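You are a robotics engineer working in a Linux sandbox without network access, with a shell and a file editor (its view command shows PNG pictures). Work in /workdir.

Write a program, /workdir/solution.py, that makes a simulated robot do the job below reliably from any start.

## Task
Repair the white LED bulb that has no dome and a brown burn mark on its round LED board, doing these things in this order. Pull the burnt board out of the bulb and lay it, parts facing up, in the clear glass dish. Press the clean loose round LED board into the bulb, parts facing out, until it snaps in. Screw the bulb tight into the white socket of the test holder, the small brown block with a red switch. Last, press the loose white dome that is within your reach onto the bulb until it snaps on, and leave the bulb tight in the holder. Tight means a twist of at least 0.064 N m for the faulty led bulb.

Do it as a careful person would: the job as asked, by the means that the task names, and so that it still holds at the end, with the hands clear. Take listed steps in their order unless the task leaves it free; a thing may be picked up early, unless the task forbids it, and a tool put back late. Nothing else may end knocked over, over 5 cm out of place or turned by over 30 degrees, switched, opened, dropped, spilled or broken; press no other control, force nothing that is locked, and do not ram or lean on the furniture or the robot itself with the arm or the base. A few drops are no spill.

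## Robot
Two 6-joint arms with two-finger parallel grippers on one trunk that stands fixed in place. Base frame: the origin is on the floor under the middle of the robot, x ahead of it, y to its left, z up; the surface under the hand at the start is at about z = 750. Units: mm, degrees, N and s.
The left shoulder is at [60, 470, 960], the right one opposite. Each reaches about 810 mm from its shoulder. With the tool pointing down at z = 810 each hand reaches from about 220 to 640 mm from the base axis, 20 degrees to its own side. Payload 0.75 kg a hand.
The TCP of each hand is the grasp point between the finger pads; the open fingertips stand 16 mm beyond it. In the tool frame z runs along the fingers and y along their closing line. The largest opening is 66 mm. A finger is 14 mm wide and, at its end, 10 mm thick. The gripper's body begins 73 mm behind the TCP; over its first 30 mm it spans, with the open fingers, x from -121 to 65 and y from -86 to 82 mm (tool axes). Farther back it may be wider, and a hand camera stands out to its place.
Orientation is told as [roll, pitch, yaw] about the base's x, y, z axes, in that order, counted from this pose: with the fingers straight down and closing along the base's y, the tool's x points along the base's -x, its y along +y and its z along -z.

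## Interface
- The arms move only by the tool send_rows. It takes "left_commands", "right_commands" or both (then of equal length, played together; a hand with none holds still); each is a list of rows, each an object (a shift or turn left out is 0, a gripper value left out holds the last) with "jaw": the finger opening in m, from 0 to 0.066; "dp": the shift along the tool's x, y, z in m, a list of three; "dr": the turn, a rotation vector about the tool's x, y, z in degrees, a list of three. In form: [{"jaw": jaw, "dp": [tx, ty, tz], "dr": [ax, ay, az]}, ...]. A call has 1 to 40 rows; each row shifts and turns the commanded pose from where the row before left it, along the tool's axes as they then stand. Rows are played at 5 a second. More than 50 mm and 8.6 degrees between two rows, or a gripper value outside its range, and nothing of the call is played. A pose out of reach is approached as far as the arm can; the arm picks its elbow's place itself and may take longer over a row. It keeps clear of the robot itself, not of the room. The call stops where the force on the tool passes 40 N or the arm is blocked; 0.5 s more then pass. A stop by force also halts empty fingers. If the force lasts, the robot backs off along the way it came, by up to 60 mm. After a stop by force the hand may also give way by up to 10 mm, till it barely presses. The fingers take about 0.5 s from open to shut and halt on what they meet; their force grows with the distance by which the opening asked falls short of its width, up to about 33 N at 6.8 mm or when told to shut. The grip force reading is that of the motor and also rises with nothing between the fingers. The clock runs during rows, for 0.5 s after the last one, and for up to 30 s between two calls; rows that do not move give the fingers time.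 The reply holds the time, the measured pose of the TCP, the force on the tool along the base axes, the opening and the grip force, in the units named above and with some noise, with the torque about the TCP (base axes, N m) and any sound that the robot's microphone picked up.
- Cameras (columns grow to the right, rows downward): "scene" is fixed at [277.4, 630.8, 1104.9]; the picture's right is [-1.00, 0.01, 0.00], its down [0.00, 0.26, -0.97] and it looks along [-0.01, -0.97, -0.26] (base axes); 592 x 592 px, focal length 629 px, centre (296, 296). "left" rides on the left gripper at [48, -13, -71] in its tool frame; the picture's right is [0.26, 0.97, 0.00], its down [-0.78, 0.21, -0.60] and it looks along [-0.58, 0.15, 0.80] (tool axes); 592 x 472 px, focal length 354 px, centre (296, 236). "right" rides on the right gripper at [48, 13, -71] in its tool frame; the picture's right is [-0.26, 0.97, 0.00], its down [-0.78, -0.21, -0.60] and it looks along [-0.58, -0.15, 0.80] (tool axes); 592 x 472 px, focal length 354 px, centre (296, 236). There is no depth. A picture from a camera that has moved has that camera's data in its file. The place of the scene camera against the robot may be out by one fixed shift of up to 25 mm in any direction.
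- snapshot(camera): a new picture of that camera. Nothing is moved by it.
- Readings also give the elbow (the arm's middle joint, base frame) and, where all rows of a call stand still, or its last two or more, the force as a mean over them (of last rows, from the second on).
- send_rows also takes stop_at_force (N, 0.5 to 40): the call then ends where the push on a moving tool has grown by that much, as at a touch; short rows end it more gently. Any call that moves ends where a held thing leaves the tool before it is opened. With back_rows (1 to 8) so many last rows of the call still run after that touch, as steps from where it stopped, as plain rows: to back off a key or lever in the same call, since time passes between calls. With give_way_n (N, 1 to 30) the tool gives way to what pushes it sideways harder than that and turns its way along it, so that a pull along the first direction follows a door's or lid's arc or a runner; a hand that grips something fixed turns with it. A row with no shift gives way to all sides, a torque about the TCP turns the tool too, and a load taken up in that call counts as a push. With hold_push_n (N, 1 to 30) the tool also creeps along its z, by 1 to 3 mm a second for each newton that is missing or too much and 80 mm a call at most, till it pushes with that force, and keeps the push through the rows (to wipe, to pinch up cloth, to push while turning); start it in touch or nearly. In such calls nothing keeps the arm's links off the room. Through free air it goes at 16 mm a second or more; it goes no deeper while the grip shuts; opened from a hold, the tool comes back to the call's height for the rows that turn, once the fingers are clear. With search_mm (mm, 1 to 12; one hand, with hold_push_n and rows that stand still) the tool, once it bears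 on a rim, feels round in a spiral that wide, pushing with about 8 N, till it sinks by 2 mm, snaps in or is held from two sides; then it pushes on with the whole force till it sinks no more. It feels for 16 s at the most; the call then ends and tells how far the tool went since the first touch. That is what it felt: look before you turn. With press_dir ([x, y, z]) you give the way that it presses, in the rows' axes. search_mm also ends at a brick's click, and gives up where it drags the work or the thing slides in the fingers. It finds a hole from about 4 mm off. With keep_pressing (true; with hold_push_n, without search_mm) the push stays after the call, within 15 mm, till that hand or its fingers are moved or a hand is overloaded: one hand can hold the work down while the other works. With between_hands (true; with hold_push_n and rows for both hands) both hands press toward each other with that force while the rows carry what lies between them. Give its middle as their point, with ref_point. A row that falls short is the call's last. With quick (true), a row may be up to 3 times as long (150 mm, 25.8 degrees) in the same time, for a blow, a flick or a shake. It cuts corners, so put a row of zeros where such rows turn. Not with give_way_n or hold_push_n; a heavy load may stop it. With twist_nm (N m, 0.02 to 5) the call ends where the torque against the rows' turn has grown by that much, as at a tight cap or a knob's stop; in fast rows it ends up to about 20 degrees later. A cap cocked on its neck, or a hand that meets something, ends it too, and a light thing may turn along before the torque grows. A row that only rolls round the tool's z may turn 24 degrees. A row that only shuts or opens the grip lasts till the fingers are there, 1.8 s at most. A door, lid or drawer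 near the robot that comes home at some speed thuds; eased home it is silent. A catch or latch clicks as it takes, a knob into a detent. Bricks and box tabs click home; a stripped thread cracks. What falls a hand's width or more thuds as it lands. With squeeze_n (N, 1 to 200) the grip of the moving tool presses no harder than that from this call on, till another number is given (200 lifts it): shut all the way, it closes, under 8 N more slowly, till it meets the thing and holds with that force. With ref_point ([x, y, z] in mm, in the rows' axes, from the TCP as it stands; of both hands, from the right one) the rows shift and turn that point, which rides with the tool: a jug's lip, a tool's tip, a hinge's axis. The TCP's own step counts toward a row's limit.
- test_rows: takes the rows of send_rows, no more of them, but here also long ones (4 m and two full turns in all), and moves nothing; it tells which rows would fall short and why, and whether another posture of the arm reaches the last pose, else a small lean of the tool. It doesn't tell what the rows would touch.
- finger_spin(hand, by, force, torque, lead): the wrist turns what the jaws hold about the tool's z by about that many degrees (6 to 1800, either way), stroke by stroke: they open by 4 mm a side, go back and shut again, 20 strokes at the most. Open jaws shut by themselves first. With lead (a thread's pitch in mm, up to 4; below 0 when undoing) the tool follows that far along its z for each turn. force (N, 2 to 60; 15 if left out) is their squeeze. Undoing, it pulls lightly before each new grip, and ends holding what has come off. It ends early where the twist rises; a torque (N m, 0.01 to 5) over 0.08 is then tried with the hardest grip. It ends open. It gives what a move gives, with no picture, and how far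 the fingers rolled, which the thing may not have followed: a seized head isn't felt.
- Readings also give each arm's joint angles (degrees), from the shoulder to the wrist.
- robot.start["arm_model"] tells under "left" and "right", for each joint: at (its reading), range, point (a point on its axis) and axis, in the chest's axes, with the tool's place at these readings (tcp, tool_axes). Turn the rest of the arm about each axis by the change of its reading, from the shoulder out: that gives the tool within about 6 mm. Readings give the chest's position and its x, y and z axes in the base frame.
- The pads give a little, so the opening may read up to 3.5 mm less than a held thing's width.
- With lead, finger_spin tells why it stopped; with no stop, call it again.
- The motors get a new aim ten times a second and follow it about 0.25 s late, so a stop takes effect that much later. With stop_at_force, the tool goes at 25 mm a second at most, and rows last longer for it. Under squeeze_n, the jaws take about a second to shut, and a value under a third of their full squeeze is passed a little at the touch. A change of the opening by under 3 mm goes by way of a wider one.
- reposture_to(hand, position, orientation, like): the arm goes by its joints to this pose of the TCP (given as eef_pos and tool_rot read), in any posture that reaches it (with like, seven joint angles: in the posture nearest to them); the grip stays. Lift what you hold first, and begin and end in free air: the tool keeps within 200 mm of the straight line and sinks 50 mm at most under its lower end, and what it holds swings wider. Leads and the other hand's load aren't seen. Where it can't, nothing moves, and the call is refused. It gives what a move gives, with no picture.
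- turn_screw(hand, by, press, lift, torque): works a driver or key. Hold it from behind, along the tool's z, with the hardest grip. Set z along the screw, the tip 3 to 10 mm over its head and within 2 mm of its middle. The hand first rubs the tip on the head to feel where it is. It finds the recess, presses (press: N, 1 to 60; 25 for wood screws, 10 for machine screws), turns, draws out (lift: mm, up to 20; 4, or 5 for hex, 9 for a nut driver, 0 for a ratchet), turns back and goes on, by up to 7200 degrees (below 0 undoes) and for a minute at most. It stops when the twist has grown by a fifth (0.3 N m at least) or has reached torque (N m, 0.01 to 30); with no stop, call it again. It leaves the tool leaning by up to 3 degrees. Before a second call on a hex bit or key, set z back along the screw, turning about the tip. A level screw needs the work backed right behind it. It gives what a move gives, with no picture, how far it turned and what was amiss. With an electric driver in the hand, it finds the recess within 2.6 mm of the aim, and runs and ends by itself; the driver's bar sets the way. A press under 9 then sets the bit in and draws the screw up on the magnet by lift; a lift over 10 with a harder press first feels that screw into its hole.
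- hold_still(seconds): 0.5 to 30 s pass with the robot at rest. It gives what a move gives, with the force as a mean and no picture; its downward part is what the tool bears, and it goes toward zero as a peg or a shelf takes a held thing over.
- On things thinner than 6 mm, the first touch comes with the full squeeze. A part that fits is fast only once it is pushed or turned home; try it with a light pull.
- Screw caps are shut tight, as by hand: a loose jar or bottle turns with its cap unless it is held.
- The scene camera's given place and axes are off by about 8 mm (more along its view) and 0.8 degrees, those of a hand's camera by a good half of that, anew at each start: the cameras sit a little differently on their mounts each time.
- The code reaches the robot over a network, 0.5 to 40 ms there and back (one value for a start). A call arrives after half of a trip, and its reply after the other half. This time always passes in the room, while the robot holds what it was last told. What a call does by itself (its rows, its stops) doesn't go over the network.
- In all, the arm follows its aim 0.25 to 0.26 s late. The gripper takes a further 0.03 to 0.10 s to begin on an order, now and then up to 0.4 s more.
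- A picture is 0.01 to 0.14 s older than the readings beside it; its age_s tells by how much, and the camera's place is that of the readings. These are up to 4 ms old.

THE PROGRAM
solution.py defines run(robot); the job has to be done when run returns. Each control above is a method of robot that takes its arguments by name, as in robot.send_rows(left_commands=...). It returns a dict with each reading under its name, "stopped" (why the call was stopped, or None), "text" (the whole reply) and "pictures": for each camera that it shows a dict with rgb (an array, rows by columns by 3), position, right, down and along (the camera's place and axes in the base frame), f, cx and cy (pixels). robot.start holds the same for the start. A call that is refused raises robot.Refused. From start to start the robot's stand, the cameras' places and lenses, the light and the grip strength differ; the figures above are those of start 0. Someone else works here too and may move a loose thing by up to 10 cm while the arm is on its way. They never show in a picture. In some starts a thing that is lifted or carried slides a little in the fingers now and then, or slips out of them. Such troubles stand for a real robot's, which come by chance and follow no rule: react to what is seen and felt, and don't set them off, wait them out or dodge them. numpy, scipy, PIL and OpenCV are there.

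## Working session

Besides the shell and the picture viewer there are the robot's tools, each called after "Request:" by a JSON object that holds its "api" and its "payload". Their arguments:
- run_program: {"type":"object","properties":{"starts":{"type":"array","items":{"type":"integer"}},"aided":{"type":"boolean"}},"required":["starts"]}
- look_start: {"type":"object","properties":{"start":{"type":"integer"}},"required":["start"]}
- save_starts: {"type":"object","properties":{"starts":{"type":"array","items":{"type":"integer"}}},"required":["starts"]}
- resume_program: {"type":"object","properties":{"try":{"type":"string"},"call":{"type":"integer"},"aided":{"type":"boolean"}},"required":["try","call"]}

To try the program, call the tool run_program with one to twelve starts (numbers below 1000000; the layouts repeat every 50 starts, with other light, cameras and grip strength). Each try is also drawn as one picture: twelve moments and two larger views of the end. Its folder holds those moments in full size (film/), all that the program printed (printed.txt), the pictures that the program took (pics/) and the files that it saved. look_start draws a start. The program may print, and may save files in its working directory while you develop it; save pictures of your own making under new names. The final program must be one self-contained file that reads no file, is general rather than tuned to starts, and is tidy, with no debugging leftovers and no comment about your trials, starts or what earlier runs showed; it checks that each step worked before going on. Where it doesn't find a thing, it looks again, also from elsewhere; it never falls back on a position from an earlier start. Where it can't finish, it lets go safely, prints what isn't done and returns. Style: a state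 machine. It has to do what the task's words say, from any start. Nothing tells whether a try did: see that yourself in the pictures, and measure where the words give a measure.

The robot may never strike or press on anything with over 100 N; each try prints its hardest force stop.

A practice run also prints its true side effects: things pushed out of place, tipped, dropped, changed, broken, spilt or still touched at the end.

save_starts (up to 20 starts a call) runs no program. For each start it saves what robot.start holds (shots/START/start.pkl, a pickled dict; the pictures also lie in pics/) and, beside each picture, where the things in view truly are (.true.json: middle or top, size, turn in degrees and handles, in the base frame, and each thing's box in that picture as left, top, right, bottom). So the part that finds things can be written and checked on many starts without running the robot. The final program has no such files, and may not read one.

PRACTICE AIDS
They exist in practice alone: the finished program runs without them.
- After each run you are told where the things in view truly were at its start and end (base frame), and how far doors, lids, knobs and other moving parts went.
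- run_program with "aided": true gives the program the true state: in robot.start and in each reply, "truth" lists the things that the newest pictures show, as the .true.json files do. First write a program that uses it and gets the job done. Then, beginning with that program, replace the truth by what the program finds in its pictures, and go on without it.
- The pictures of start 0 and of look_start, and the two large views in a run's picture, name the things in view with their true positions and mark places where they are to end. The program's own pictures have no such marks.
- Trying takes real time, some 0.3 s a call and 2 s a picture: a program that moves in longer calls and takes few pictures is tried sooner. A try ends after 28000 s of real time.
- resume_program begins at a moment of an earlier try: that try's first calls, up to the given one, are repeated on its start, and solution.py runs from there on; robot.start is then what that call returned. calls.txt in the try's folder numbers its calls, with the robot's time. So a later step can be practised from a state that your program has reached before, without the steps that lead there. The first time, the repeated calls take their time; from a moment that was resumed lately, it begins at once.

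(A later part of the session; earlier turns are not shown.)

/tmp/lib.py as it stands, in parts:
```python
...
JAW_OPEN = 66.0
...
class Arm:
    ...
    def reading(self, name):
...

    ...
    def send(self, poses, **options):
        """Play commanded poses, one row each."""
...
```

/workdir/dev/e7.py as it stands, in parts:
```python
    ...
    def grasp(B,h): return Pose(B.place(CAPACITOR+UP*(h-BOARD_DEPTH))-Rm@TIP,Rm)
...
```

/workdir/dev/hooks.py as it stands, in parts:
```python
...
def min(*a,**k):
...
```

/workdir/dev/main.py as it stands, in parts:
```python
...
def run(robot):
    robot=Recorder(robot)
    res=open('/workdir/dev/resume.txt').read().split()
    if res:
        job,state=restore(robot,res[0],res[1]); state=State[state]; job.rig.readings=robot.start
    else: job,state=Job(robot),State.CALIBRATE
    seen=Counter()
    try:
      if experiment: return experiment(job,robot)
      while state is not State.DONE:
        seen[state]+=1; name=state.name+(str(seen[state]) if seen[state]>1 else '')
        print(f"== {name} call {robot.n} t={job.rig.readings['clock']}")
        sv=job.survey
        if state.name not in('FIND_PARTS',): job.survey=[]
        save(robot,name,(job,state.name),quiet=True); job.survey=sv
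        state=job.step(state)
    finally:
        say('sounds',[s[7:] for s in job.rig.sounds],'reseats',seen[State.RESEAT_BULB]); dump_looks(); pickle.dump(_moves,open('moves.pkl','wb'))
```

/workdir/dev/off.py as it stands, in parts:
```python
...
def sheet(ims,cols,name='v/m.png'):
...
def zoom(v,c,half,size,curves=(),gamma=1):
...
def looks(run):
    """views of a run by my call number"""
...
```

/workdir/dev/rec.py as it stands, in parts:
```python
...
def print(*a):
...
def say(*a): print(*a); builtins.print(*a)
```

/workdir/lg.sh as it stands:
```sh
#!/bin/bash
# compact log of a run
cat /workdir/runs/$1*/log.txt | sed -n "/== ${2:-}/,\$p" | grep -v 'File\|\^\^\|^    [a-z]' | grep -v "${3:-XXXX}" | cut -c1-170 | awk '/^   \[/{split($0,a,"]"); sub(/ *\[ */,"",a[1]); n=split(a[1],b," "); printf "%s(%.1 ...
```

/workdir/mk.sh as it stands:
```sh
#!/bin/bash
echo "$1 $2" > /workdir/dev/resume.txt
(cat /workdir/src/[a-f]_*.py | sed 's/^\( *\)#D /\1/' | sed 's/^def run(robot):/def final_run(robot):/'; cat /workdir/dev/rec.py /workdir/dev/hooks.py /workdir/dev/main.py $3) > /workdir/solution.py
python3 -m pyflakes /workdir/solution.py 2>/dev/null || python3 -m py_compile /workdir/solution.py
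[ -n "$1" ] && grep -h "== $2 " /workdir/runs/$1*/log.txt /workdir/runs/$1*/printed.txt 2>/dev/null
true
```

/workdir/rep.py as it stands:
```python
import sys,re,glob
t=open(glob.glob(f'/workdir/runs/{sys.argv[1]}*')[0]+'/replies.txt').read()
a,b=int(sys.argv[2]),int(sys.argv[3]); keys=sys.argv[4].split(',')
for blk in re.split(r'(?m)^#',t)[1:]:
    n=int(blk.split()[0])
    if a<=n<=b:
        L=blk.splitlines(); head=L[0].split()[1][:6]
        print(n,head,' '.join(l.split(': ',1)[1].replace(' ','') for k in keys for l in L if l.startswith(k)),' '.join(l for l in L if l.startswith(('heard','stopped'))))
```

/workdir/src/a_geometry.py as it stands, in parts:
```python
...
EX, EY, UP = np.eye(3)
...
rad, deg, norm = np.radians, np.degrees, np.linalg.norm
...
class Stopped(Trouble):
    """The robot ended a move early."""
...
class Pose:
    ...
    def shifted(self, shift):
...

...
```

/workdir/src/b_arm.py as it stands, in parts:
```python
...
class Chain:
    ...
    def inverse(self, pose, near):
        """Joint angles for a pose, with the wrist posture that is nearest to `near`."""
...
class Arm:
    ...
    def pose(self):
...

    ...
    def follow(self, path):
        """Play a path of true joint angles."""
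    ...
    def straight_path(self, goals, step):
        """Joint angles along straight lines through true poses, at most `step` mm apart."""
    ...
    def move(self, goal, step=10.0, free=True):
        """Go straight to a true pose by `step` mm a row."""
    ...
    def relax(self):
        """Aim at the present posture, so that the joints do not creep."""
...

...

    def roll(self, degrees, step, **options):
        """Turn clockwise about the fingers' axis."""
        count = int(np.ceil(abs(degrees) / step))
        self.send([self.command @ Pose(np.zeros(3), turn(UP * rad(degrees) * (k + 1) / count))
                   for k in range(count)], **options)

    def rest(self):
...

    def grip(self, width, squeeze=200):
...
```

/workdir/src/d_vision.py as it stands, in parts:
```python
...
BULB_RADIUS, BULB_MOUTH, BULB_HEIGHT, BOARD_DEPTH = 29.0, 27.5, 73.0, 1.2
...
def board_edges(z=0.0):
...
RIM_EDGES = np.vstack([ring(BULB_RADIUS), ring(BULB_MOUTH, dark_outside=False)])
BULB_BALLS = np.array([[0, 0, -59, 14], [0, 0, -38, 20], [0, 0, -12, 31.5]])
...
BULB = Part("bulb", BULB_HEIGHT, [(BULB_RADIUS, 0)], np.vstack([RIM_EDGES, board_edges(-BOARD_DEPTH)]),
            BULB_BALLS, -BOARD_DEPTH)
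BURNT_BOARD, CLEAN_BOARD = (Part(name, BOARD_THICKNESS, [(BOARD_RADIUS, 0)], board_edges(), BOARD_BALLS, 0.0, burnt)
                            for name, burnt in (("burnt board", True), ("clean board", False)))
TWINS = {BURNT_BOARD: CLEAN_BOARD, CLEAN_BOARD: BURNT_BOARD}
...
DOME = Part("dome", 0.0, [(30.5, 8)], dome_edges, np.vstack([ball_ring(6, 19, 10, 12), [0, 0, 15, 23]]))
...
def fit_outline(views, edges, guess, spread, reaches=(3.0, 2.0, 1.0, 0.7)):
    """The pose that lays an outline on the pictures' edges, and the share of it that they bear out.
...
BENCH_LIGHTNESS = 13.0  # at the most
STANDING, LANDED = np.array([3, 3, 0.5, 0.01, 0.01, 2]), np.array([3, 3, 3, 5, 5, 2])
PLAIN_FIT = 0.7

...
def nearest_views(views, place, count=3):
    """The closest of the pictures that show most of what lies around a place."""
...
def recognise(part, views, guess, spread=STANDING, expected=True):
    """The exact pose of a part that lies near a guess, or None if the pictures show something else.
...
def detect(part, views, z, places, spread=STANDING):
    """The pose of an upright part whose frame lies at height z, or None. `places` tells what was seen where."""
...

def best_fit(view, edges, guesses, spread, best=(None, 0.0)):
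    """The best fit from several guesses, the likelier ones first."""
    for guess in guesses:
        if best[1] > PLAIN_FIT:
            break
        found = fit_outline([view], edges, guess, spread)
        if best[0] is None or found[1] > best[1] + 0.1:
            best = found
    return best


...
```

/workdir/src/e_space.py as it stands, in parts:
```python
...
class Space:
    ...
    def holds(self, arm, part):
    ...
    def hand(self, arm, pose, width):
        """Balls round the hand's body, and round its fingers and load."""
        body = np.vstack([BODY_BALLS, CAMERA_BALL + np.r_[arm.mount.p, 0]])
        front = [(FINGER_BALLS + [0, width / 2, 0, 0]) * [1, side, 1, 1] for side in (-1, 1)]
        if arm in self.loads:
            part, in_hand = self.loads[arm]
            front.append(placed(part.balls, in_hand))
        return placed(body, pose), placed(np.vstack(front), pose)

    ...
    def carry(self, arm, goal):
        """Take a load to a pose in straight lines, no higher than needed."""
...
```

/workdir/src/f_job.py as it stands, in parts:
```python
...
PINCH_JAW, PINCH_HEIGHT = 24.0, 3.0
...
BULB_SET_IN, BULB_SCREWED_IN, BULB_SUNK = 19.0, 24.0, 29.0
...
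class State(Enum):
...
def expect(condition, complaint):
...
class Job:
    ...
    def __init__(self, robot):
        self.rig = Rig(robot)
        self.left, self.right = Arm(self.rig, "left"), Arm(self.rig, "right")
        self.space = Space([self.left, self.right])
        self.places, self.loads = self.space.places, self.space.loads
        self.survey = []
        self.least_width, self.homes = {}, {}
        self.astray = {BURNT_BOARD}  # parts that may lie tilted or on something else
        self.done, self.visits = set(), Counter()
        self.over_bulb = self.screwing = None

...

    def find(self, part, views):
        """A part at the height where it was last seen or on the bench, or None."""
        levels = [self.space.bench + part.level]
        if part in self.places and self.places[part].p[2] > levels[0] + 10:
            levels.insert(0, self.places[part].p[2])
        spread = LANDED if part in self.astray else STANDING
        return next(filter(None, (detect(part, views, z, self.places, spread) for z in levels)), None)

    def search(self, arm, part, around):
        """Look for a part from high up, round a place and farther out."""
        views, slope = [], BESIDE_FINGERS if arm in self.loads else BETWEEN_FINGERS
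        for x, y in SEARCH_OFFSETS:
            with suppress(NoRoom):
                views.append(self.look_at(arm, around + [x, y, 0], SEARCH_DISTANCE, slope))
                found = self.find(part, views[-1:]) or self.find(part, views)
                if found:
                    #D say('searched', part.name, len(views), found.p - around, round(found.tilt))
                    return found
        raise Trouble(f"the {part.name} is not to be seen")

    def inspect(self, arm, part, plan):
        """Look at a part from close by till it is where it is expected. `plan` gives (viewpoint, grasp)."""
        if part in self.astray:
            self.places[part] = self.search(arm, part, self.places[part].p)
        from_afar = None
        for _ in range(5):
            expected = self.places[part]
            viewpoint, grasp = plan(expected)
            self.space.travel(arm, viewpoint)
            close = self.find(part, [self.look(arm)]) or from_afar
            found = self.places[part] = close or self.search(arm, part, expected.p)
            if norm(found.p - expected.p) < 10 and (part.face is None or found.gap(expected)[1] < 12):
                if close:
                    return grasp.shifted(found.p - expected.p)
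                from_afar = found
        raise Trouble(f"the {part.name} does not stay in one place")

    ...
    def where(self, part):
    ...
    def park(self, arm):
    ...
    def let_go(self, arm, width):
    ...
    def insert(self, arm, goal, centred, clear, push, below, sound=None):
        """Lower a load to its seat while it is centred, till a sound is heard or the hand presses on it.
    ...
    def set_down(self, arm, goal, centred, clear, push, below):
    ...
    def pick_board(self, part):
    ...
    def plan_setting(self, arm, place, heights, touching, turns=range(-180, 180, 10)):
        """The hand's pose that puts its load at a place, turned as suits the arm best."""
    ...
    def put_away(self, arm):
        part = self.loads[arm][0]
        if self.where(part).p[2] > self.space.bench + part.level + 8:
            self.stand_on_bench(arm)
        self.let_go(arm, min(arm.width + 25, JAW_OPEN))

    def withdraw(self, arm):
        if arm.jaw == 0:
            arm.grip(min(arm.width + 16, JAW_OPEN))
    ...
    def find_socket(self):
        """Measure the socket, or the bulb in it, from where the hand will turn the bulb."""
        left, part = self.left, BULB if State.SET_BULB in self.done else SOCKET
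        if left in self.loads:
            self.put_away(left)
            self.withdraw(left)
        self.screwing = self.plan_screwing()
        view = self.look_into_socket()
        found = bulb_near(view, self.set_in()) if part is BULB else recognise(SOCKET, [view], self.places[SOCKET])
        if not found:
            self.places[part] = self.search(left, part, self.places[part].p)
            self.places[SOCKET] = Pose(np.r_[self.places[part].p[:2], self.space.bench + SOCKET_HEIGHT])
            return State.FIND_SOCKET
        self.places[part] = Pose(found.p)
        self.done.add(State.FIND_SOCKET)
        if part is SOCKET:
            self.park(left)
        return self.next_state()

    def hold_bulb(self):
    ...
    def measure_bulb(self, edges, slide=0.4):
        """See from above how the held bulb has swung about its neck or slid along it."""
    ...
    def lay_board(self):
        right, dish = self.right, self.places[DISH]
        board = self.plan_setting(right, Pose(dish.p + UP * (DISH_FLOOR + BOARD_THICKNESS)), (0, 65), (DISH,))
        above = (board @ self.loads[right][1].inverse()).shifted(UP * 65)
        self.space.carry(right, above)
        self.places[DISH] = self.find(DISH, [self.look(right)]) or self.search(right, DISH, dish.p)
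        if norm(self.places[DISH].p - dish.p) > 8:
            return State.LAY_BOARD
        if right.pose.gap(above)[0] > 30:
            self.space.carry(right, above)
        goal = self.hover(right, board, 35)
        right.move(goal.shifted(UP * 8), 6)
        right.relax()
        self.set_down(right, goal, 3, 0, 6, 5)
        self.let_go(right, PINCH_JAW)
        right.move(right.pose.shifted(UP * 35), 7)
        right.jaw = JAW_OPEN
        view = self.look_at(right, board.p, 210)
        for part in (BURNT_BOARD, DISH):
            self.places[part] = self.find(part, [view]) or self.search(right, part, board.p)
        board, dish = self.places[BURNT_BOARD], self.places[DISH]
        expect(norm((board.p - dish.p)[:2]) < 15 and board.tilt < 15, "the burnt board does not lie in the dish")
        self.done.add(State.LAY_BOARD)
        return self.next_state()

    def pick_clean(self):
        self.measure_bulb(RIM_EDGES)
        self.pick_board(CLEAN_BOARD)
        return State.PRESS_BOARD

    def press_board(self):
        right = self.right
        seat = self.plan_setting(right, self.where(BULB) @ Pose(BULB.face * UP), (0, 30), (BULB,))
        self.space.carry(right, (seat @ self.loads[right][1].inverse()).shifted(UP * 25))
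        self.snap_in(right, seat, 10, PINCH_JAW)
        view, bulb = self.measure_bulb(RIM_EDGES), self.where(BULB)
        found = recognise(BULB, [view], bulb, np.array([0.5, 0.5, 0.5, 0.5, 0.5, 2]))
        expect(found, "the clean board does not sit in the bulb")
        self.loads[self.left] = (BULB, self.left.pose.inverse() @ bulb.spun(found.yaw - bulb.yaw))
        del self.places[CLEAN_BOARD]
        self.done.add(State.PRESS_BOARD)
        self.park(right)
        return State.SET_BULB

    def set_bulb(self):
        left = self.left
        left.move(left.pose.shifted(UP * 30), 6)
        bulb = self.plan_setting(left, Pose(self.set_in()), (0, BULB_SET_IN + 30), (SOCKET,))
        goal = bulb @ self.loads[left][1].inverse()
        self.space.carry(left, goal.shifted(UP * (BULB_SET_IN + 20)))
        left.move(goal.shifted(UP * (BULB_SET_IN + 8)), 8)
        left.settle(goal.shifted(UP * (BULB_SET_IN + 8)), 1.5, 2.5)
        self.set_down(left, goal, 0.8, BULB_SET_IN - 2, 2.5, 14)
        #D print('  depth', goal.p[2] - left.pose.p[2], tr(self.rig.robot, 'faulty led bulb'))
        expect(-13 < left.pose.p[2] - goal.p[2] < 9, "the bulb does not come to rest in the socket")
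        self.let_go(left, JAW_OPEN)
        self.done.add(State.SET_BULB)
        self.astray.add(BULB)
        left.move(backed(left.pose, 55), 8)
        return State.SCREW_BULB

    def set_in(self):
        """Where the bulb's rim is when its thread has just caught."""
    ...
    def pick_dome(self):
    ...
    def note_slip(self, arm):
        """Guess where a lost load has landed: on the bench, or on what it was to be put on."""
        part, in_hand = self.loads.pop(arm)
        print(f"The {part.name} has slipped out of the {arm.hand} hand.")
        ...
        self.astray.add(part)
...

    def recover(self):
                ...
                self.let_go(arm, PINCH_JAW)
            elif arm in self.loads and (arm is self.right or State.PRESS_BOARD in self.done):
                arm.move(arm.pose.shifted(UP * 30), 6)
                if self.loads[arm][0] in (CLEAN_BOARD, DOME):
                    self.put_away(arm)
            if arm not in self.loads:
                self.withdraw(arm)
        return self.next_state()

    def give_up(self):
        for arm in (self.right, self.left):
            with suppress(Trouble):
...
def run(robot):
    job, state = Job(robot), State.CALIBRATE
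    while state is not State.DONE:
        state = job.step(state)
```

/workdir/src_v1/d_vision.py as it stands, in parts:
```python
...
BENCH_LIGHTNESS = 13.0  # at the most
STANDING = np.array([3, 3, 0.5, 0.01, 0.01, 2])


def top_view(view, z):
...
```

```bash
cd /workdir; cat > ed.py <<'E'
def edit(p,pairs):
    s=open(p).read()
    for a,b in pairs:
        assert s.count(a)==1,(s.count(a),a)
        s=s.replace(a,b)
    open(p,'w').write(s)
def between(p,a,b,new):
    s=open(p).read(); i=s.index(a); j=s.index(b,i) if b else len(s); open(p,'w').write(s[:i]+new+s[j:])
J='src/f_job.py'; V='src/d_vision.py'; S='src/e_space.py'; A='src/b_arm.py'
E
python3 - <<'E'
from ed import *
edit(J,[('''                    return grasp.shifted(found.p - expected.p)
''','''                    return grasp.shifted(found.p - expected.p) if part is DOME else found @ expected.inverse() @ grasp
'''),
('''                if self.loads[arm][0] in (CLEAN_BOARD, DOME):
''','''                if not self.space.holds(arm, BULB):
''')])
E
cat > dev/faults.py <<'E'
def _once(obj,name,state,wrap_):
    f=getattr(obj,name); live=[1]
    def g(*a,**k):
        if live and _now[0].name==state: live.pop(); return wrap_(f,*a,**k)
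        return f(*a,**k)
    _patches.append((obj,name,g)); setattr(obj,name,g)
_now=[None]; _patches=[]; _before={}
def _lose(job,arm,path=None,by=8):
    part=job.loads[arm][0]; h=arm.pose.p.copy(); arm.jaw=builtins.min(66,arm.width+by)
    arm.follow(path) if path else arm.grip(arm.jaw)
    arm.rest(); arm.grip(0); say('FAULT dropped',part.name,'at',h); raise Stopped('lost')
def f_drop(job,state,frac,by=8):
    def w(f,s,arm,goal):
        start=arm.pose; level=max(start.p[2],goal.p[2])
        path=arm.straight_path([p.shifted(UP*(level-p.p[2])) for p in (start,goal)]+[goal],18)
        n=max(1,int(len(path)*frac)); arm.follow(path[:n]); _lose(job,arm,path[n:n+3],by)
    _once(Space,'carry',state,w)
def f_hover(job,state,method='hover'):
    def w(f,s,arm,*a): f(s,arm,*a); _lose(job,arm)
    _once(Job,method,state,w)
def f_ghost(job,state,part,dx,dy):
    def w():
        p=globals()[part]; job.places[p]=job.places[p].shifted(np.array([dx,dy,0.])); say('FAULT ghost',part,dx,dy)
    _before[state]=w
def f_move(job,part,dx,dy,turnby=0):
    def w():
        p=globals()[part]; old=job.places[p]; arm=job.right if p is CLEAN_BOARD else job.left
        if p is CLEAN_BOARD: job.pick_board(p)
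        elif p is BULB: job.hold_bulb(); job.park(job.right)
        else:
            b=job.places[BULB]; job.places[BULB]=Pose(job.set_in()); job.places[CLEAN_BOARD.__class__('x',0,[],None,BULB_BALLS)]=b; job.pick_dome(); job.places[BULB]=b
            for k in list(job.places):
                if k.name=='x': del job.places[k]
        goal=job.plan_setting(arm,Pose(old.p+[dx,dy,0]),(0,30),(p,),range(turnby-30,turnby+31,10))@job.loads[arm][1].inverse()
        job.space.carry(arm,goal.shifted(UP*30)); arm.move(goal.shifted(UP*12),6); arm.relax(); job.set_down(arm,goal,3,0,2.5 if p is BULB else 6,5)
        job.let_go(arm,builtins.min(66,arm.width+25)); job.withdraw(arm); job.places[p]=old; job.homes.clear(); say('FAULT moved',part,dx,dy,turnby)
    _before['HOLD_BULB']=w
def setup_faults(job):
    F=eval(open('/workdir/dev/faults.txt').read() or '{}'); n=int(os.getcwd().split('start')[-1])
    for k,*a in F.get(n,[]): globals()['f_'+k](job,*a)
E
python3 - <<'E'
from ed import *
edit('dev/main.py',[("      while state is not State.DONE:\n","      setup_faults(job)\n      while state is not State.DONE:\n        _now[0]=state\n        if state.name in _before: _before.pop(state.name)()\n"),
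("say('sounds',[s[7:] for s in job.rig.sounds],'reseats',seen[State.RESEAT_BULB]);","say('sounds',*[s[7:] for s in job.rig.sounds],'| again:',*[f'{k.name}x{v}' for k,v in seen.items() if v>1 or k.name[:3] in('RES','MOV','GIV')]);")])
edit('mk.sh',[('/workdir/dev/hooks.py','/workdir/dev/hooks.py /workdir/dev/faults.py')])
E
cat > dev/faults.txt <<'E'
{70:[('drop','LAY_BOARD',0.2),('hover','PRESS_BOARD'),('hover','PRESS_DOME')],
 71:[('hover','PULL_BOARD','check_load'),('drop','PRESS_BOARD',0.6),('drop','PRESS_DOME',0.3)],
 72:[('ghost','HOLD_BULB','BULB',60,-60),('ghost','LAY_BOARD','DISH',50,-70),('ghost','PICK_CLEAN','CLEAN_BOARD',70,-30),('ghost','SET_BULB','SOCKET',-60,30),('ghost','PICK_DOME','DOME',-40,80)],
}
E
./mk.sh
```

```text
(no output)
```

Request:
{"api": "run_program", "payload": {"starts": [70,71,72], "aided": true}}

```text
start 70: the program ran to its end; ended at 228 s after 264 calls; force stops 0; side effects: none; picture: runs/057_start70/film.png
truly, at the start (base frame, mm): faulty led bulb middle [320.0, 0.0, 786.0], turned -90.0 degrees; faulty led board middle [320.0, 0.0, 827.0], turned -90.0 degrees; glass dish middle [320.0, -200.0, 763.0], turned -90.0 degrees; bulb test holder middle [497.0, 170.0, 775.0], turned -90.0 degrees; bulb diffuser middle [310.0, 120.0, 768.0], turned -90.0 degrees; bulb test switch middle [496.0, 136.0, 778.0], turned to -12.0 degrees (shut -12.0, open 12.0); bulb test holder cord middle [491.0, 279.0, 767.0]; hot air wand middle [574.0, 210.0, 780.0], turned 90.0 degrees; new led board middle [300.0, -100.0, 757.0], turned -90.0 degrees; bulb test holder plug middle [515.0, 352.0, 781.0], turned 0.0 degrees; usb lead socket middle [527.0, -26.0, 754.0], turned 95.0 degrees; green hook clip middle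 [489.0, -45.0, 753.0], turned 99.0 degrees; black crocodile clip middle [473.0, -89.0, 754.0], turned 176.0 degrees; yellow hook clip middle [501.0, -43.0, 753.0], turned 96.0 degrees; red hook clip middle [515.0, -54.0, 753.0], turned 103.0 degrees; red lead plug middle [537.0, -55.0, 754.0], turned 104.0 degrees
truly, at the end (base frame, mm): faulty led bulb middle [315.0, -43.0, 770.0], turned -68.0 degrees; faulty led board middle [309.0, -99.0, 773.0], turned -120.0 degrees; glass dish middle [320.0, -200.0, 763.0], turned -90.0 degrees; bulb test holder middle [497.0, 170.0, 775.0], turned -90.0 degrees; bulb test holder plug middle [515.0, 352.0, 781.0], turned 0.0 degrees; bulb test holder cord middle [491.0, 279.0, 767.0]; driver chip middle [483.0, -520.0, 751.0], turned -50.0 degrees; bulb diffuser middle [310.0, 120.0, 768.0], turned -90.0 degrees; red tester clip middle [534.0, -398.0, 755.0], turned -98.0 degrees; black tester clip middle [546.0, -340.0, 755.0], turned -56.0 degrees; red probe plug middle [545.0, -426.0, 754.0], turned -98.0 degrees; black probe lead middle [546.0, -431.0, 754.0]; red probe lead middle [505.0, -538.0, 753.0]; new led board middle [297.0, -103.0, 757.0], turned -87.0 degrees; black probe plug middle [574.0, -352.0, 754.0], turned -56.0 degrees; bulb test switch middle [496.0, 136.0, 778.0], turned to -12.0 degrees (shut -12.0, open 12.0)
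truly, parts that move: bulb test switch turns from -12 (shut) to 12 (open) degrees: -12 at the start, -12 to -12 on the way, -12 at the end
FAULT dropped burnt board at [304.7 -24.2 874.9]
Could not lay the burnt board in the dish: lost.
The burnt board has slipped out of the right hand.
Could not pick up the burnt board: the burnt board is not to be seen.
Could not pick up the burnt board: the burnt board is not to be seen.
Could not pick up the burnt board: the burnt board is not to be seen.
Could not pick up the burnt board: the burnt board is not to be seen.
Could not pick up the burnt board: the burnt board is not to be seen.
Could not pick up the burnt board: the burnt board is not to be seen.
Not done: lay the burnt board in the dish.
Not done: press the clean board into the bulb.
Not done: set the bulb in the socket.
Not done: screw the bulb tight.
Not done: press the dome onto the bulb.
sounds pop | again: RECOVERx7 PICK_BURNTx7 GIVE_UPx1

start 71: the program ran to its end; ended at 279 s after 302 calls; force stops 0; side effects: none; picture: runs/057_start71/film.png
truly, at the start (base frame, mm): faulty led bulb middle [420.0, 50.0, 786.0], turned -90.0 degrees; faulty led board middle [420.0, 50.0, 827.0], turned -90.0 degrees; glass dish middle [420.0, -150.0, 763.0], turned -90.0 degrees; bulb test holder middle [597.0, 220.0, 775.0], turned -90.0 degrees; new led board middle [400.0, -50.0, 757.0], turned -90.0 degrees; bulb diffuser middle [410.0, 170.0, 768.0], turned -90.0 degrees; black crocodile clip middle [573.0, -39.0, 754.0], turned 176.0 degrees; green hook clip middle [589.0, 5.0, 753.0], turned 99.0 degrees; yellow hook clip middle [601.0, 7.0, 753.0], turned 96.0 degrees; red hook clip middle [615.0, -4.0, 753.0], turned 103.0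 degrees; bulb test switch middle [596.0, 186.0, 778.0], turned to -12.0 degrees (shut -12.0, open 12.0); usb lead socket middle [627.0, 24.0, 754.0], turned 95.0 degrees; red lead plug middle [637.0, -5.0, 754.0], turned 104.0 degrees; green hook clip lead middle [671.0, -150.0, 752.0]; yellow hook clip lead middle [675.0, -147.0, 752.0]; bulb test holder cord middle [591.0, 329.0, 767.0]
truly, at the end (base frame, mm): faulty led bulb middle [423.0, 50.0, 786.0], turned -91.0 degrees; faulty led board middle [423.0, 50.0, 828.0], turned -91.0 degrees; glass dish middle [420.0, -150.0, 763.0], turned -90.0 degrees; bulb test holder middle [597.0, 220.0, 775.0], turned -90.0 degrees; bulb diffuser middle [410.0, 170.0, 768.0], turned -90.0 degrees; driver chip middle [583.0, -470.0, 751.0], turned -50.0 degrees; bulb test holder cord middle [591.0, 329.0, 767.0]; bulb test holder plug middle [615.0, 402.0, 781.0], turned 0.0 degrees; red probe lead middle [605.0, -488.0, 753.0]; new led board middle [400.0, -50.0, 757.0], turned -90.0 degrees; black probe lead middle [646.0, -381.0, 754.0]; bulb test switch middle [596.0, 186.0, 778.0], turned to -12.0 degrees (shut -12.0, open 12.0)
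truly, parts that move: bulb test switch turns from -12 (shut) to 12 (open) degrees: -12 at the start, -12 to -12 on the way, -12 at the end
FAULT dropped burnt board at [408.5  37.8 875.5]
Could not pull the burnt board out of the bulb: lost.
The burnt board has slipped out of the right hand.
searched burnt board 1 [-1.8 -4.3  2. ] 6
Could not pick up the burnt board: the fingers did not close on the burnt board.
searched burnt board 1 [-5.8  7.9  1.9] 5
Could not pick up the burnt board: the fingers did not close on the burnt board.
searched burnt board 1 [-12.6  10.2   0.7] 4
Could not pick up the burnt board: the fingers did not close on the burnt board.
searched burnt board 1 [-12.5  10.1   0.7] 4
Could not pick up the burnt board: the fingers did not close on the burnt board.
searched burnt board 1 [-12.3  10.1   0.8] 4
Could not pick up the burnt board: the fingers did not close on the burnt board.
searched burnt board 1 [-12.5  10.8   1.1] 3
Could not pick up the burnt board: the fingers did not close on the burnt board.
Not done: lay the burnt board in the dish.
Not done: press the clean board into the bulb.
Not done: set the bulb in the socket.
Not done: screw the bulb tight.
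Not done: press the dome onto the bulb.
sounds pop | again: RECOVERx7 PICK_BURNTx7 GIVE_UPx1

start 72: the program ran to its end; ended at 247 s after 271 calls; force stops 0; side effects: none; picture: runs/057_start72/film.png
truly, at the start (base frame, mm): faulty led bulb middle [370.0, 50.0, 786.0], turned -90.0 degrees; faulty led board middle [370.0, 50.0, 827.0], turned -90.0 degrees; glass dish middle [370.0, -150.0, 763.0], turned -90.0 degrees; bulb test holder middle [547.0, 220.0, 775.0], turned -90.0 degrees; bulb diffuser middle [360.0, 170.0, 768.0], turned -90.0 degrees; new led board middle [350.0, -50.0, 757.0], turned -90.0 degrees; bulb test switch middle [546.0, 186.0, 778.0], turned to -12.0 degrees (shut -12.0, open 12.0); bulb test holder cord middle [541.0, 329.0, 767.0]; black crocodile clip middle [523.0, -39.0, 754.0], turned 176.0 degrees; hot air wand middle [624.0, 260.0, 780.0], turned 90.0 degrees; green hook clip middle [539.0, 5.0, 753.0], turned 99.0 degrees; yellow hook clip middle [551.0, 7.0, 753.0], turned 96.0 degrees; usb lead socket middle [577.0, 24.0, 754.0], turned 95.0 degrees; red hook clip middle [565.0, -4.0, 753.0], turned 103.0 degrees; bulb test holder plug middle [565.0, 402.0, 781.0], turned 0.0 degrees; red lead plug middle [587.0, -5.0, 754.0], turned 104.0 degrees
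truly, at the end (base frame, mm): faulty led bulb middle [489.0, 281.0, 786.0], turned -89.0 degrees; faulty led board middle [373.0, -151.0, 761.0], turned -112.0 degrees; glass dish middle [370.0, -150.0, 763.0], turned -90.0 degrees; bulb test holder middle [547.0, 220.0, 775.0], turned -90.0 degrees; new led board middle [489.0, 281.0, 827.0], turned -78.0 degrees; bulb diffuser middle [360.0, 170.0, 768.0], turned -90.0 degrees; bulb test holder cord middle [541.0, 329.0, 767.0]; bulb test holder plug middle [565.0, 402.0, 781.0], turned 0.0 degrees; driver chip middle [533.0, -470.0, 751.0], turned -50.0 degrees; red probe lead middle [555.0, -488.0, 753.0]; red tester clip middle [584.0, -348.0, 755.0], turned -98.0 degrees; bulb test switch middle [546.0, 186.0, 778.0], turned to -12.0 degrees (shut -12.0, open 12.0); black probe lead middle [596.0, -381.0, 754.0]; red probe plug middle [595.0, -376.0, 754.0], turned -98.0 degrees; tweezers middle [529.0, -578.0, 755.0], turned 76.0 degrees; black tester clip middle [596.0, -290.0, 755.0], turned -56.0 degrees
truly, parts that move: bulb test switch turns from -12 (shut) to 12 (open) degrees: -12 at the start, -12 to -12 on the way, -12 at the end; white cupboard door turns from 0 (shut) to 100 (open) degrees: 0 at the start, 0 to 0 on the way, 0 at the end; tweezer leaf turns from 0 (shut) to 4 (open) degrees: -0 at the start, -0 to -0 on the way, -0 at the end
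FAULT ghost BULB 60 -60
FAULT ghost DISH 50 -70
searched glass dish 4 [-49.   65.6   0. ] 0
FAULT ghost CLEAN_BOARD 70 -30
FAULT ghost SOCKET -60 30
Could not screw the bulb tight: the bulb does not show in the socket.
searched bulb 1 [  1.    1.6 -29.7] 1
searched bulb 1 [0.5 0.2 0.1] 0
searched bulb 1 [-0.6 -0.6 -0.3] 1
searched bulb 1 [0.3 0.  0.1] 1
searched bulb 1 [-0.3  0.  -0.5] 1
Not done: measure where the socket is.
Not done: screw the bulb tight.
Not done: press the dome onto the bulb.
sounds pop snap | again: FIND_SOCKETx7 LAY_BOARDx2 GIVE_UPx1
```

```bash
cd /workdir; ./lg.sh 057_start72 SET_BULB choose | head -8; echo; ./lg.sh 057_start71 PULL_BOARD | head -32; echo; ./lg.sh 057_start70 GIVE_UP; grep "  bulb" runs/057_start70/log.txt | cut -c1-150; python3 rep.py 057_start70 250 264 left_eef,left_tool,left_width
```

```text
== SET_BULB call 200 t=181.0
  descend left 2 [-0.4 -0.2 -0.2] elbow 110 bias [ -3.   2.  30. -39. -25.   1.]
27.2(0.4) 24.2(0.4) 21.1(1.4) 19.7(0.1) 17.8(0.2) 16.2(0.4) 13.7(0.5) 12.7(0.0) 13.(0.8) 11.2(0.5) 10.2(0.1) 6.9(0.4) 3.6(0.2) 1.5(1.7) 
  depth -1.1708580483933702 faubulb=[488.0, 281.0, 820.0] t0 y-90.0
== SCREW_BULB call 222 t=203.6
Could not screw the bulb tight: the bulb does not show in the socket.
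== RECOVER call 229 t=212.3
== FIND_SOCKET2 call 234 t=217.9

== PULL_BOARD call 91 t=85.7
  bulb [419.   45.2 822. ] [ 0.1 -0.1] sup 0.82 free [-0.  0. -0.] [ 0.1 -0.1] before [ 0.2 -0.1] faubulb=[421.0, 50.0, 787.0] t0 y-91.0
  choose right [431.4   3.5 874. ] side -74 lean 34>-74 gap 25 term 2 pose 1 q [ 42.  57.  50.  35.  61. -78.]
  descend right 2 [-1.1 -0.1  0.7] elbow 47 bias [  4. -26.   8.  44. -17.   4.]
  descend right 11 [0.1 0.3 0.5] elbow 50 bias [  4. -26.   8.  44. -17.   4.]
  load [ 0.9 -0.9  0.8] [ 0.1 -0.3  0. ] w 6.8 sup 0.74
FAULT dropped burnt board at [408.5  37.8 875.5]
Could not pull the burnt board out of the bulb: lost.
== RECOVER call 115 t=104.8
The burnt board has slipped out of the right hand.
== PICK_BURNT call 121 t=111.9
  choose right [293.8  15.5 996.7] side -160 lean 20>-160 gap 101 term 2 pose 0 q [ 70.  39.  54. -16.  75.  52.]
searched burnt board 1 [-1.8 -4.3  2. ] 6
  choose right [421.8  -3.8 877. ] side -75 lean 36>-87 gap 30 term 2 pose 1 q [ 43.  49.  65.  38.  47. -80.]
  descend right 0 [0.1 1.1 0.6] elbow 50 bias [ -3.  22. -41.  55.  34.  -5.]
  descend right 12 [ 0.5 -0.8  1.5] elbow 52 bias [ -3.  22. -41.  55.  34.  -5.]
Could not pick up the burnt board: the fingers did not close on the burnt board.
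== RECOVER2 call 143 t=131.1
== PICK_BURNT2 call 149 t=138.2
  choose right [ 293.3    6.8 1000.8] side -160 lean 20>-160 gap 108 term 2 pose 0 q [ 70.  37.  56. -16.  74.  52.]
searched burnt board 1 [-5.8  7.9  1.9] 5
  choose right [422.9   3.1 883.1] side -69 lean 33>-79 gap 27 term 2 pose 1 q [ 44.  53.  55.  33.  57. -81.]
  choose right [431.8  -1.  890.2] side -73 lean 26>-74 gap 24 term 2 pose 1 q [ 44.  57.  44.  25.  68. -69.]
  descend right 0 [-1.   0.3  0. ] elbow 42 bias [ 14.  -6.  12.  18. -32.  27.]
  descend right 13 [-0.2 -0.2  1.5] elbow 45 bias [ 14.  -6.  12.  18. -32.  27.]
Could not pick up the burnt board: the fingers did not close on the burnt board.
== RECOVER3 call 175 t=159.6
== PICK_BURNT3 call 181 t=166.7
  choose right [ 296.    3. 1007.] side -160 lean 20>-160 gap 112 term 2 pose 0 q [ 69.  36.  56. -16.  75.  51.]
searched burnt board 1 [-12.6  10.2   0.7] 4
  choose right [416.6   9.2 893.6] side -71 lean 25>-80 gap 20 term 2 pose 1 q [ 47.  54.  48.  22.  63. -69.]
  choose right [430.7  -0.7 892.1] side -74 lean 26>-74 gap 26 term 2 pose 1 q [ 44.  57.  44.  25.  68. -69.]

== GIVE_UP call 258 t=218.2
Not done: lay the burnt board in the dish.
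Not done: press the clean board into the bulb.
Not done: set the bulb in the socket.
Not done: screw the bulb tight.
Not done: press the dome onto the bulb.
sounds pop | again: RECOVERx7 PICK_BURNTx7 GIVE_UPx1
  bulb [315.9   0.3 825.1] [ 0.2 -0.5] sup 0.81 free [-0.  0. -0.] [ 0.2 -0.5] before [-0.  0.] faubulb=[320.0, -1.0, 788.0] t0 y-88.0
  bulb [316.    0.2 825.2] [ 0.2 -0.5] sup 0.81 free [-0. -0.  0.] [ 0.2 -0.5] before [ 0.2 -0.5] faubulb=[320.0, -1.0, 788.0] t0 y-88.0
250 repost [314.3,7.4,791.4] [5.6,-66.6,-127.7] 37.6 
251 send_r [314.3,7.4,791.4] [5.6,-66.6,-127.7] 37.6 
252 snapsh  
253 repost [314.3,7.4,791.4] [5.6,-66.6,-127.7] 37.6 
254 send_r [314.3,7.4,791.4] [5.6,-66.6,-127.7] 37.6 
255 snapsh  
256 send_r [314.3,7.4,791.4] [5.6,-66.6,-127.7] 37.6 
257 repost [314.3,7.4,791.4] [5.6,-66.6,-127.7] 37.4 
258 send_r [314.3,7.4,791.4] [5.6,-66.6,-127.7] 37.4 
259 repost [314.3,7.4,791.4] [5.6,-66.6,-127.7] 37.4 
260 send_r [314.5,7.1,791.7] [5.6,-66.8,-127.5] 62.2 
261 send_r [332.9,42.5,805.5] [3.6,-67.2,-125.5] 62.2 
262 repost [350.0,29.6,1011.6] [52.7,-57.5,-169.9] 62.2 
263 repost [533.4,215.5,1091.0] [44.3,-60.4,-74.9] 62.2 
264 repost [285.0,379.3,1002.0] [0.0,-2.1,-2.9] 62.2 
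```

View /workdir/runs/057_start70/film.png

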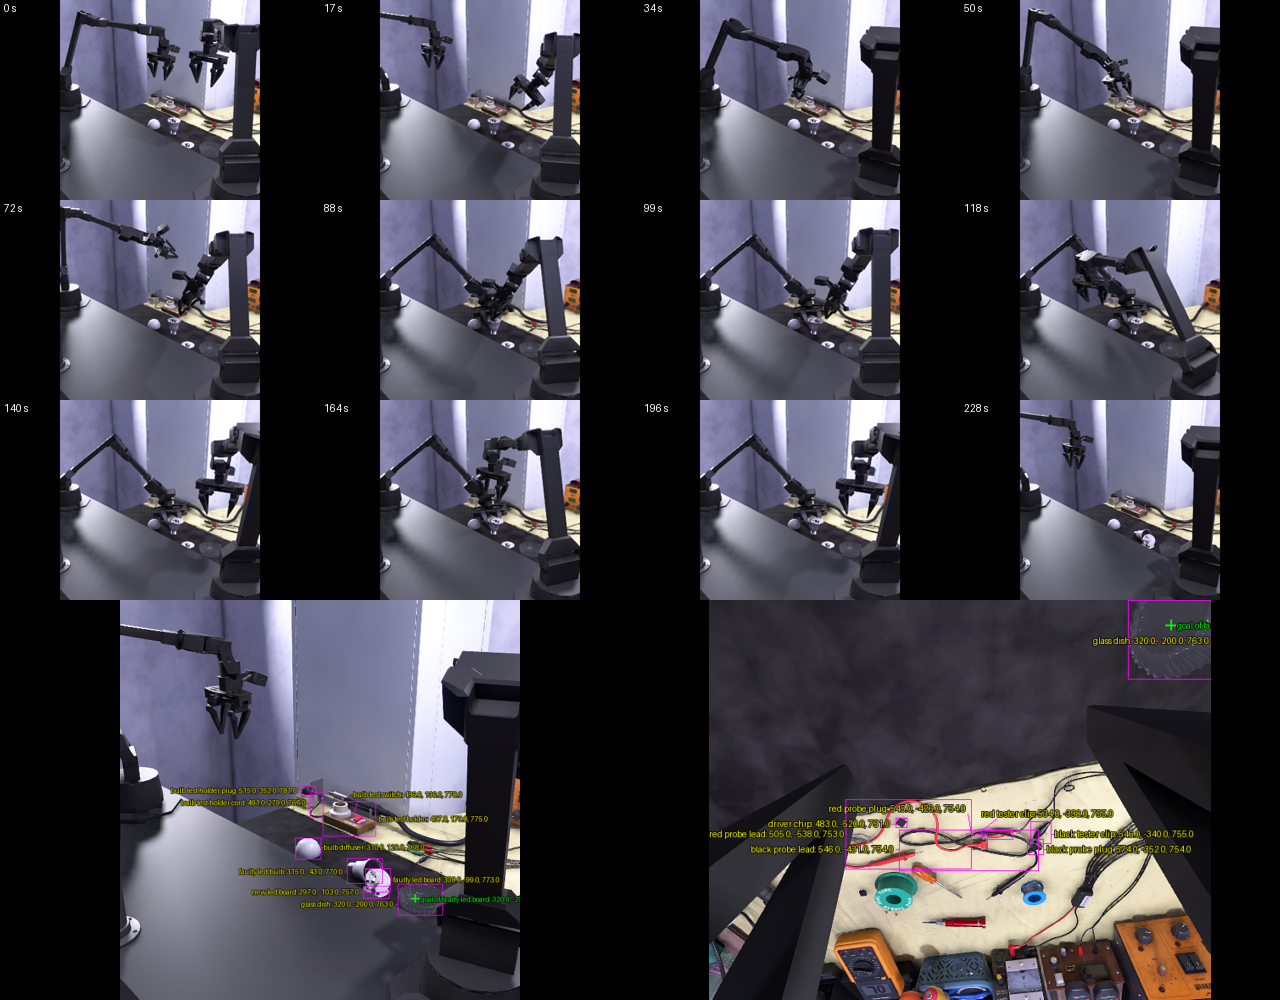

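```bash
cd /workdir; cat > t.py <<'E'
exec(open('dev/off.py').read())
ims=[]
for run,lo in(('057_start70',108),('057_start71',115)):
    V=looks(run); k=0
    for n,v in V.items():
        if n>lo and k<4:
            t=v.T['faulty led board']; print(run,n,t['centre'],t['tilt'],t['yaw'],v.T['faulty led bulb']['centre'],v.T['faulty led bulb']['tilt']); k+=1
            c=np.array(t['centre'])-[3,3,5]; ims.append(zoom(v,c,60*v.f/norm(c-v.camera.p),300))
sheet(ims,4)
E
python3 t.py; python3 rep.py 057_start71 138 143 right_eef,right_width,right_ft;  python3 rep.py 057_start71 172 175 right_eef,right_width,right_ft
```

```text
057_start70 117 [319.0, -20.0, 832.0] 0 -88.0 [320.0, -2.0, 789.0] 0
057_start70 120 [319.0, -20.0, 832.0] 0 -88.0 [320.0, -2.0, 789.0] 0
057_start70 123 [319.0, -20.0, 832.0] 0 -88.0 [320.0, -2.0, 789.0] 0
057_start70 126 [319.0, -20.0, 832.0] 0 -88.0 [320.0, -2.0, 789.0] 0
057_start71 124 [423.0, 48.0, 829.0] 1 -91.0 [423.0, 49.0, 788.0] 1
057_start71 128 [423.0, 48.0, 829.0] 1 -91.0 [423.0, 49.0, 788.0] 1
057_start71 152 [423.0, 49.0, 829.0] 1 -91.0 [423.0, 49.0, 788.0] 1
057_start71 156 [423.0, 49.0, 829.0] 1 -91.0 [423.0, 49.0, 788.0] 1
138 send_r [410.0,35.1,841.1] 23.9 [-14.8,-14.8,3.3] 
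139 send_r [411.1,36.1,841.1] 23.9 [-17.9,-18.6,2.5] 
140 send_r [411.2,37.9,843.3] 23.9 [-16.8,-18.0,0.8] 
141 send_r [410.7,39.5,844.7] 23.9 [-16.4,-17.8,1.5] 
142 send_r [410.3,39.4,845.2] 23.9 [-15.7,-16.9,1.1] 
143 send_r [411.5,40.1,848.3] 0.0 [-10.2,-11.7,2.9] 
172 send_r [410.7,39.3,854.1] 23.4 [-10.7,-11.7,2.8] 
173 send_r [411.1,39.3,852.0] 23.4 [-16.6,-18.9,2.0] 
174 send_r [412.1,39.9,853.8] 23.4 [-18.9,-19.3,0.3] 
175 send_r [412.4,40.1,854.0] 0.0 [-17.3,-19.7,0.3] 
```

View /workdir/v/m.png

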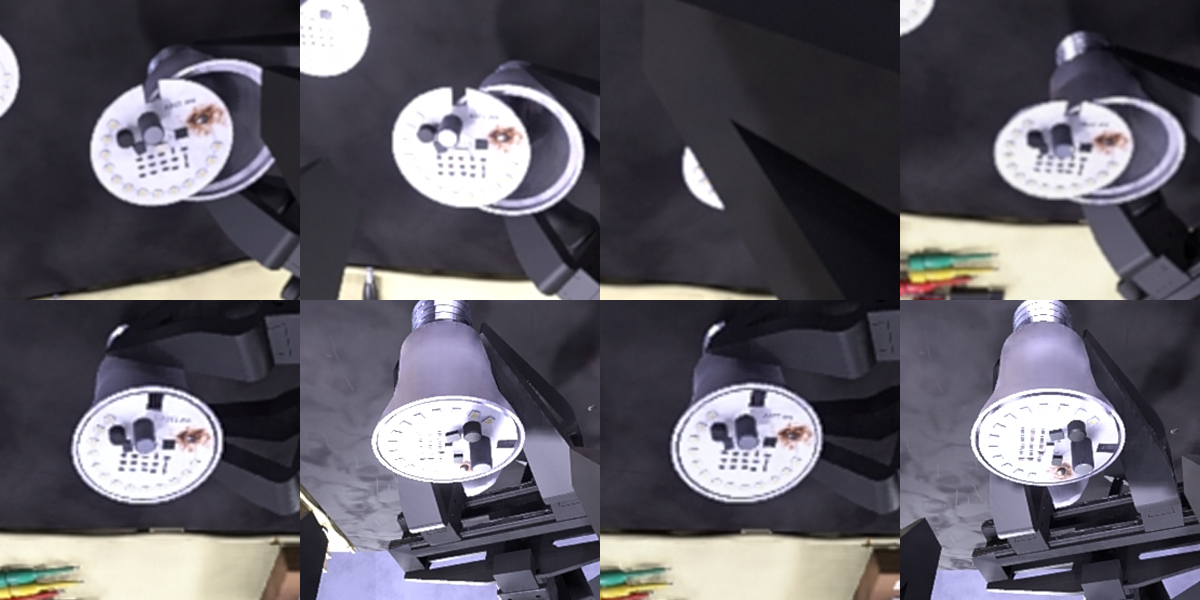

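```bash
cd /workdir; python3 - <<'E'
from ed import *
edit(V,[('''def best_fit(view''','''def board_in(views, bulb):
    """The pose of a board that lies in the mouth of a bulb, or None."""
    found = recognise(BULB, views, bulb, np.array([1, 1, 1, 0.5, 0.5, 2]))
    if not found:
        return None
    face, support = fit_outline(nearest_views(views, bulb.p), board_edges(), found @ Pose(BULB.face * UP),
                                np.array([0.5, 0.5, 0.5, 0.5, 0.5, 2]), (1.0, 0.7))
    #D print('  board in', round(support, 2))
    return face if support > 0.5 else None


def best_fit(view'''),
('''STANDING, LANDED = np.array([3, 3, 0.5, 0.01, 0.01, 2]), np.array([3, 3, 3, 5, 5, 2])
''','''STANDING = np.array([3, 3, 0.5, 0.01, 0.01, 2])
LANDED, ON_RIM = np.array([3, 3, 3, 5, 5, 2]), np.array([3, 3, 0.5, 3, 3, 2])
''')])
between(J,'    def find(self','    def search(self','''    def find(self, part, views):
        """The pose of a part, or None. One that has gone astray may also lie on the bulb."""
        level = self.space.bench + part.level
        if part not in self.astray:
            return detect(part, views, level, self.places)
        if part is BULB:
            return detect(part, views, self.set_in()[2] - 3, self.places, LANDED) or detect(part, views, level, self.places)
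        bulb = self.where(BULB)
        found = part in TWINS and board_in(views, bulb)
        found = found or detect(part, views, bulb.p[2] + part.level, self.places, ON_RIM)
        if found and norm(found.p - bulb.p) < BULB_RADIUS + 5:
            return found
        return detect(part, views, level, self.places, LANDED)

''')
edit(J,[('''        self.let_go(arm, min(arm.width + 25, JAW_OPEN))
''','''        self.let_go(arm, min(arm.width + 25, JAW_OPEN))
        self.astray.discard(part)
        self.withdraw(arm)
'''),
('''            self.put_away(left)
            self.withdraw(left)
''','''            self.put_away(left)
'''),
('''        self.measure_bulb(RIM_EDGES)
        self.pick_board(CLEAN_BOARD)
''','''        if CLEAN_BOARD in self.astray:
            self.pick_board(CLEAN_BOARD)
            self.put_away(self.right)
        self.measure_bulb(RIM_EDGES)
        self.pick_board(CLEAN_BOARD)
'''),
('''        found = recognise(BULB, [view], bulb, np.array([0.5, 0.5, 0.5, 0.5, 0.5, 2]))
''','''        found = board_in([view], bulb)
'''),
('''        self.set_down(left, goal, 0.8, BULB_SET_IN - 2, 2.5, 14)
''','''        self.insert(left, goal, 0.8, BULB_SET_IN - 2, 2.5, 4)
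'''),
('''        expect(-13 < left.pose.p[2] - goal.p[2] < 9, "the bulb does not come to rest in the socket")
''','''        seated = left.pose.p[2] - goal.p[2] < 9 and any(left.is_borne() for _ in range(2))
        left.relax()
        expect(seated, "the bulb does not come to rest in the socket")
'''),
('''        """Guess where a lost load has landed: on the bench, or on what it was to be put on."""''','''        """Guess where a lost load has landed: on the bench, or on the bulb or the socket."""'''),
('''            elif arm in self.loads and (arm is self.right or State.PRESS_BOARD in self.done):
                arm.move(arm.pose.shifted(UP * 30), 6)
                if not self.space.holds(arm, BULB):
                    self.put_away(arm)
            if arm not in self.loads:
                self.withdraw(arm)
''','''            if arm not in self.loads:
                self.withdraw(arm)
            elif arm is self.right or State.PRESS_BOARD in self.done:
                arm.move(arm.pose.shifted(UP * 45), 6)
                self.put_away(arm)
'''),
('''                if arm in self.loads:
                    self.put_away(arm)
                self.withdraw(arm)
''','''                self.put_away(arm) if arm in self.loads else self.withdraw(arm)
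'''.replace('self.put_away(arm) if arm in self.loads else self.withdraw(arm)','if arm in self.loads:\n                    self.put_away(arm)\n                else:\n                    self.withdraw(arm)')),
('''        self.astray = {BURNT_BOARD}  # parts that may lie tilted or on something else
''','''        self.astray = set()  # parts that may lie tilted or on something else
'''),
('''        self.let_go(right, PINCH_JAW)
        right.move(right.pose.shifted(UP * 35), 7)
''','''        self.let_go(right, PINCH_JAW)
        self.astray.add(BURNT_BOARD)
        right.move(right.pose.shifted(UP * 35), 7)
'''),
])
edit(A,[('''    def roll(self''','''    def is_borne(self):
        """Whether the hand's load rests on something, so that it does not follow a light push."""
        before = self.pose.p[2]
        self.send([self.command.shifted(-UP * depth) for depth in (3, 6, 9, 12)])
        #D say('  borne', round(before - self.pose.p[2], 1), self.reading('ft_force'))
        return before - self.pose.p[2] < 5

    def roll(self''')])
E
for r in 057_start70 057_start71; do grep "== RECOVER " runs/$r/log.txt; done; grep "== SET_BULB" runs/057_start72/log.txt
cat > dev/faults.txt <<'E'
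{70:[('hover','PRESS_BOARD'),('hover','PRESS_DOME')],
 71:[('drop','PRESS_BOARD',0.6),('drop','PRESS_DOME',0.3)],
 72:[('ghost','PICK_DOME','DOME',-40,80)],
}
E
./mk.sh 057_start72 SET_BULB
```

```text
== RECOVER call 108 t=98.6
== RECOVER call 115 t=104.8
== SET_BULB call 200 t=181.0
== SET_BULB call 200 t=181.0
```

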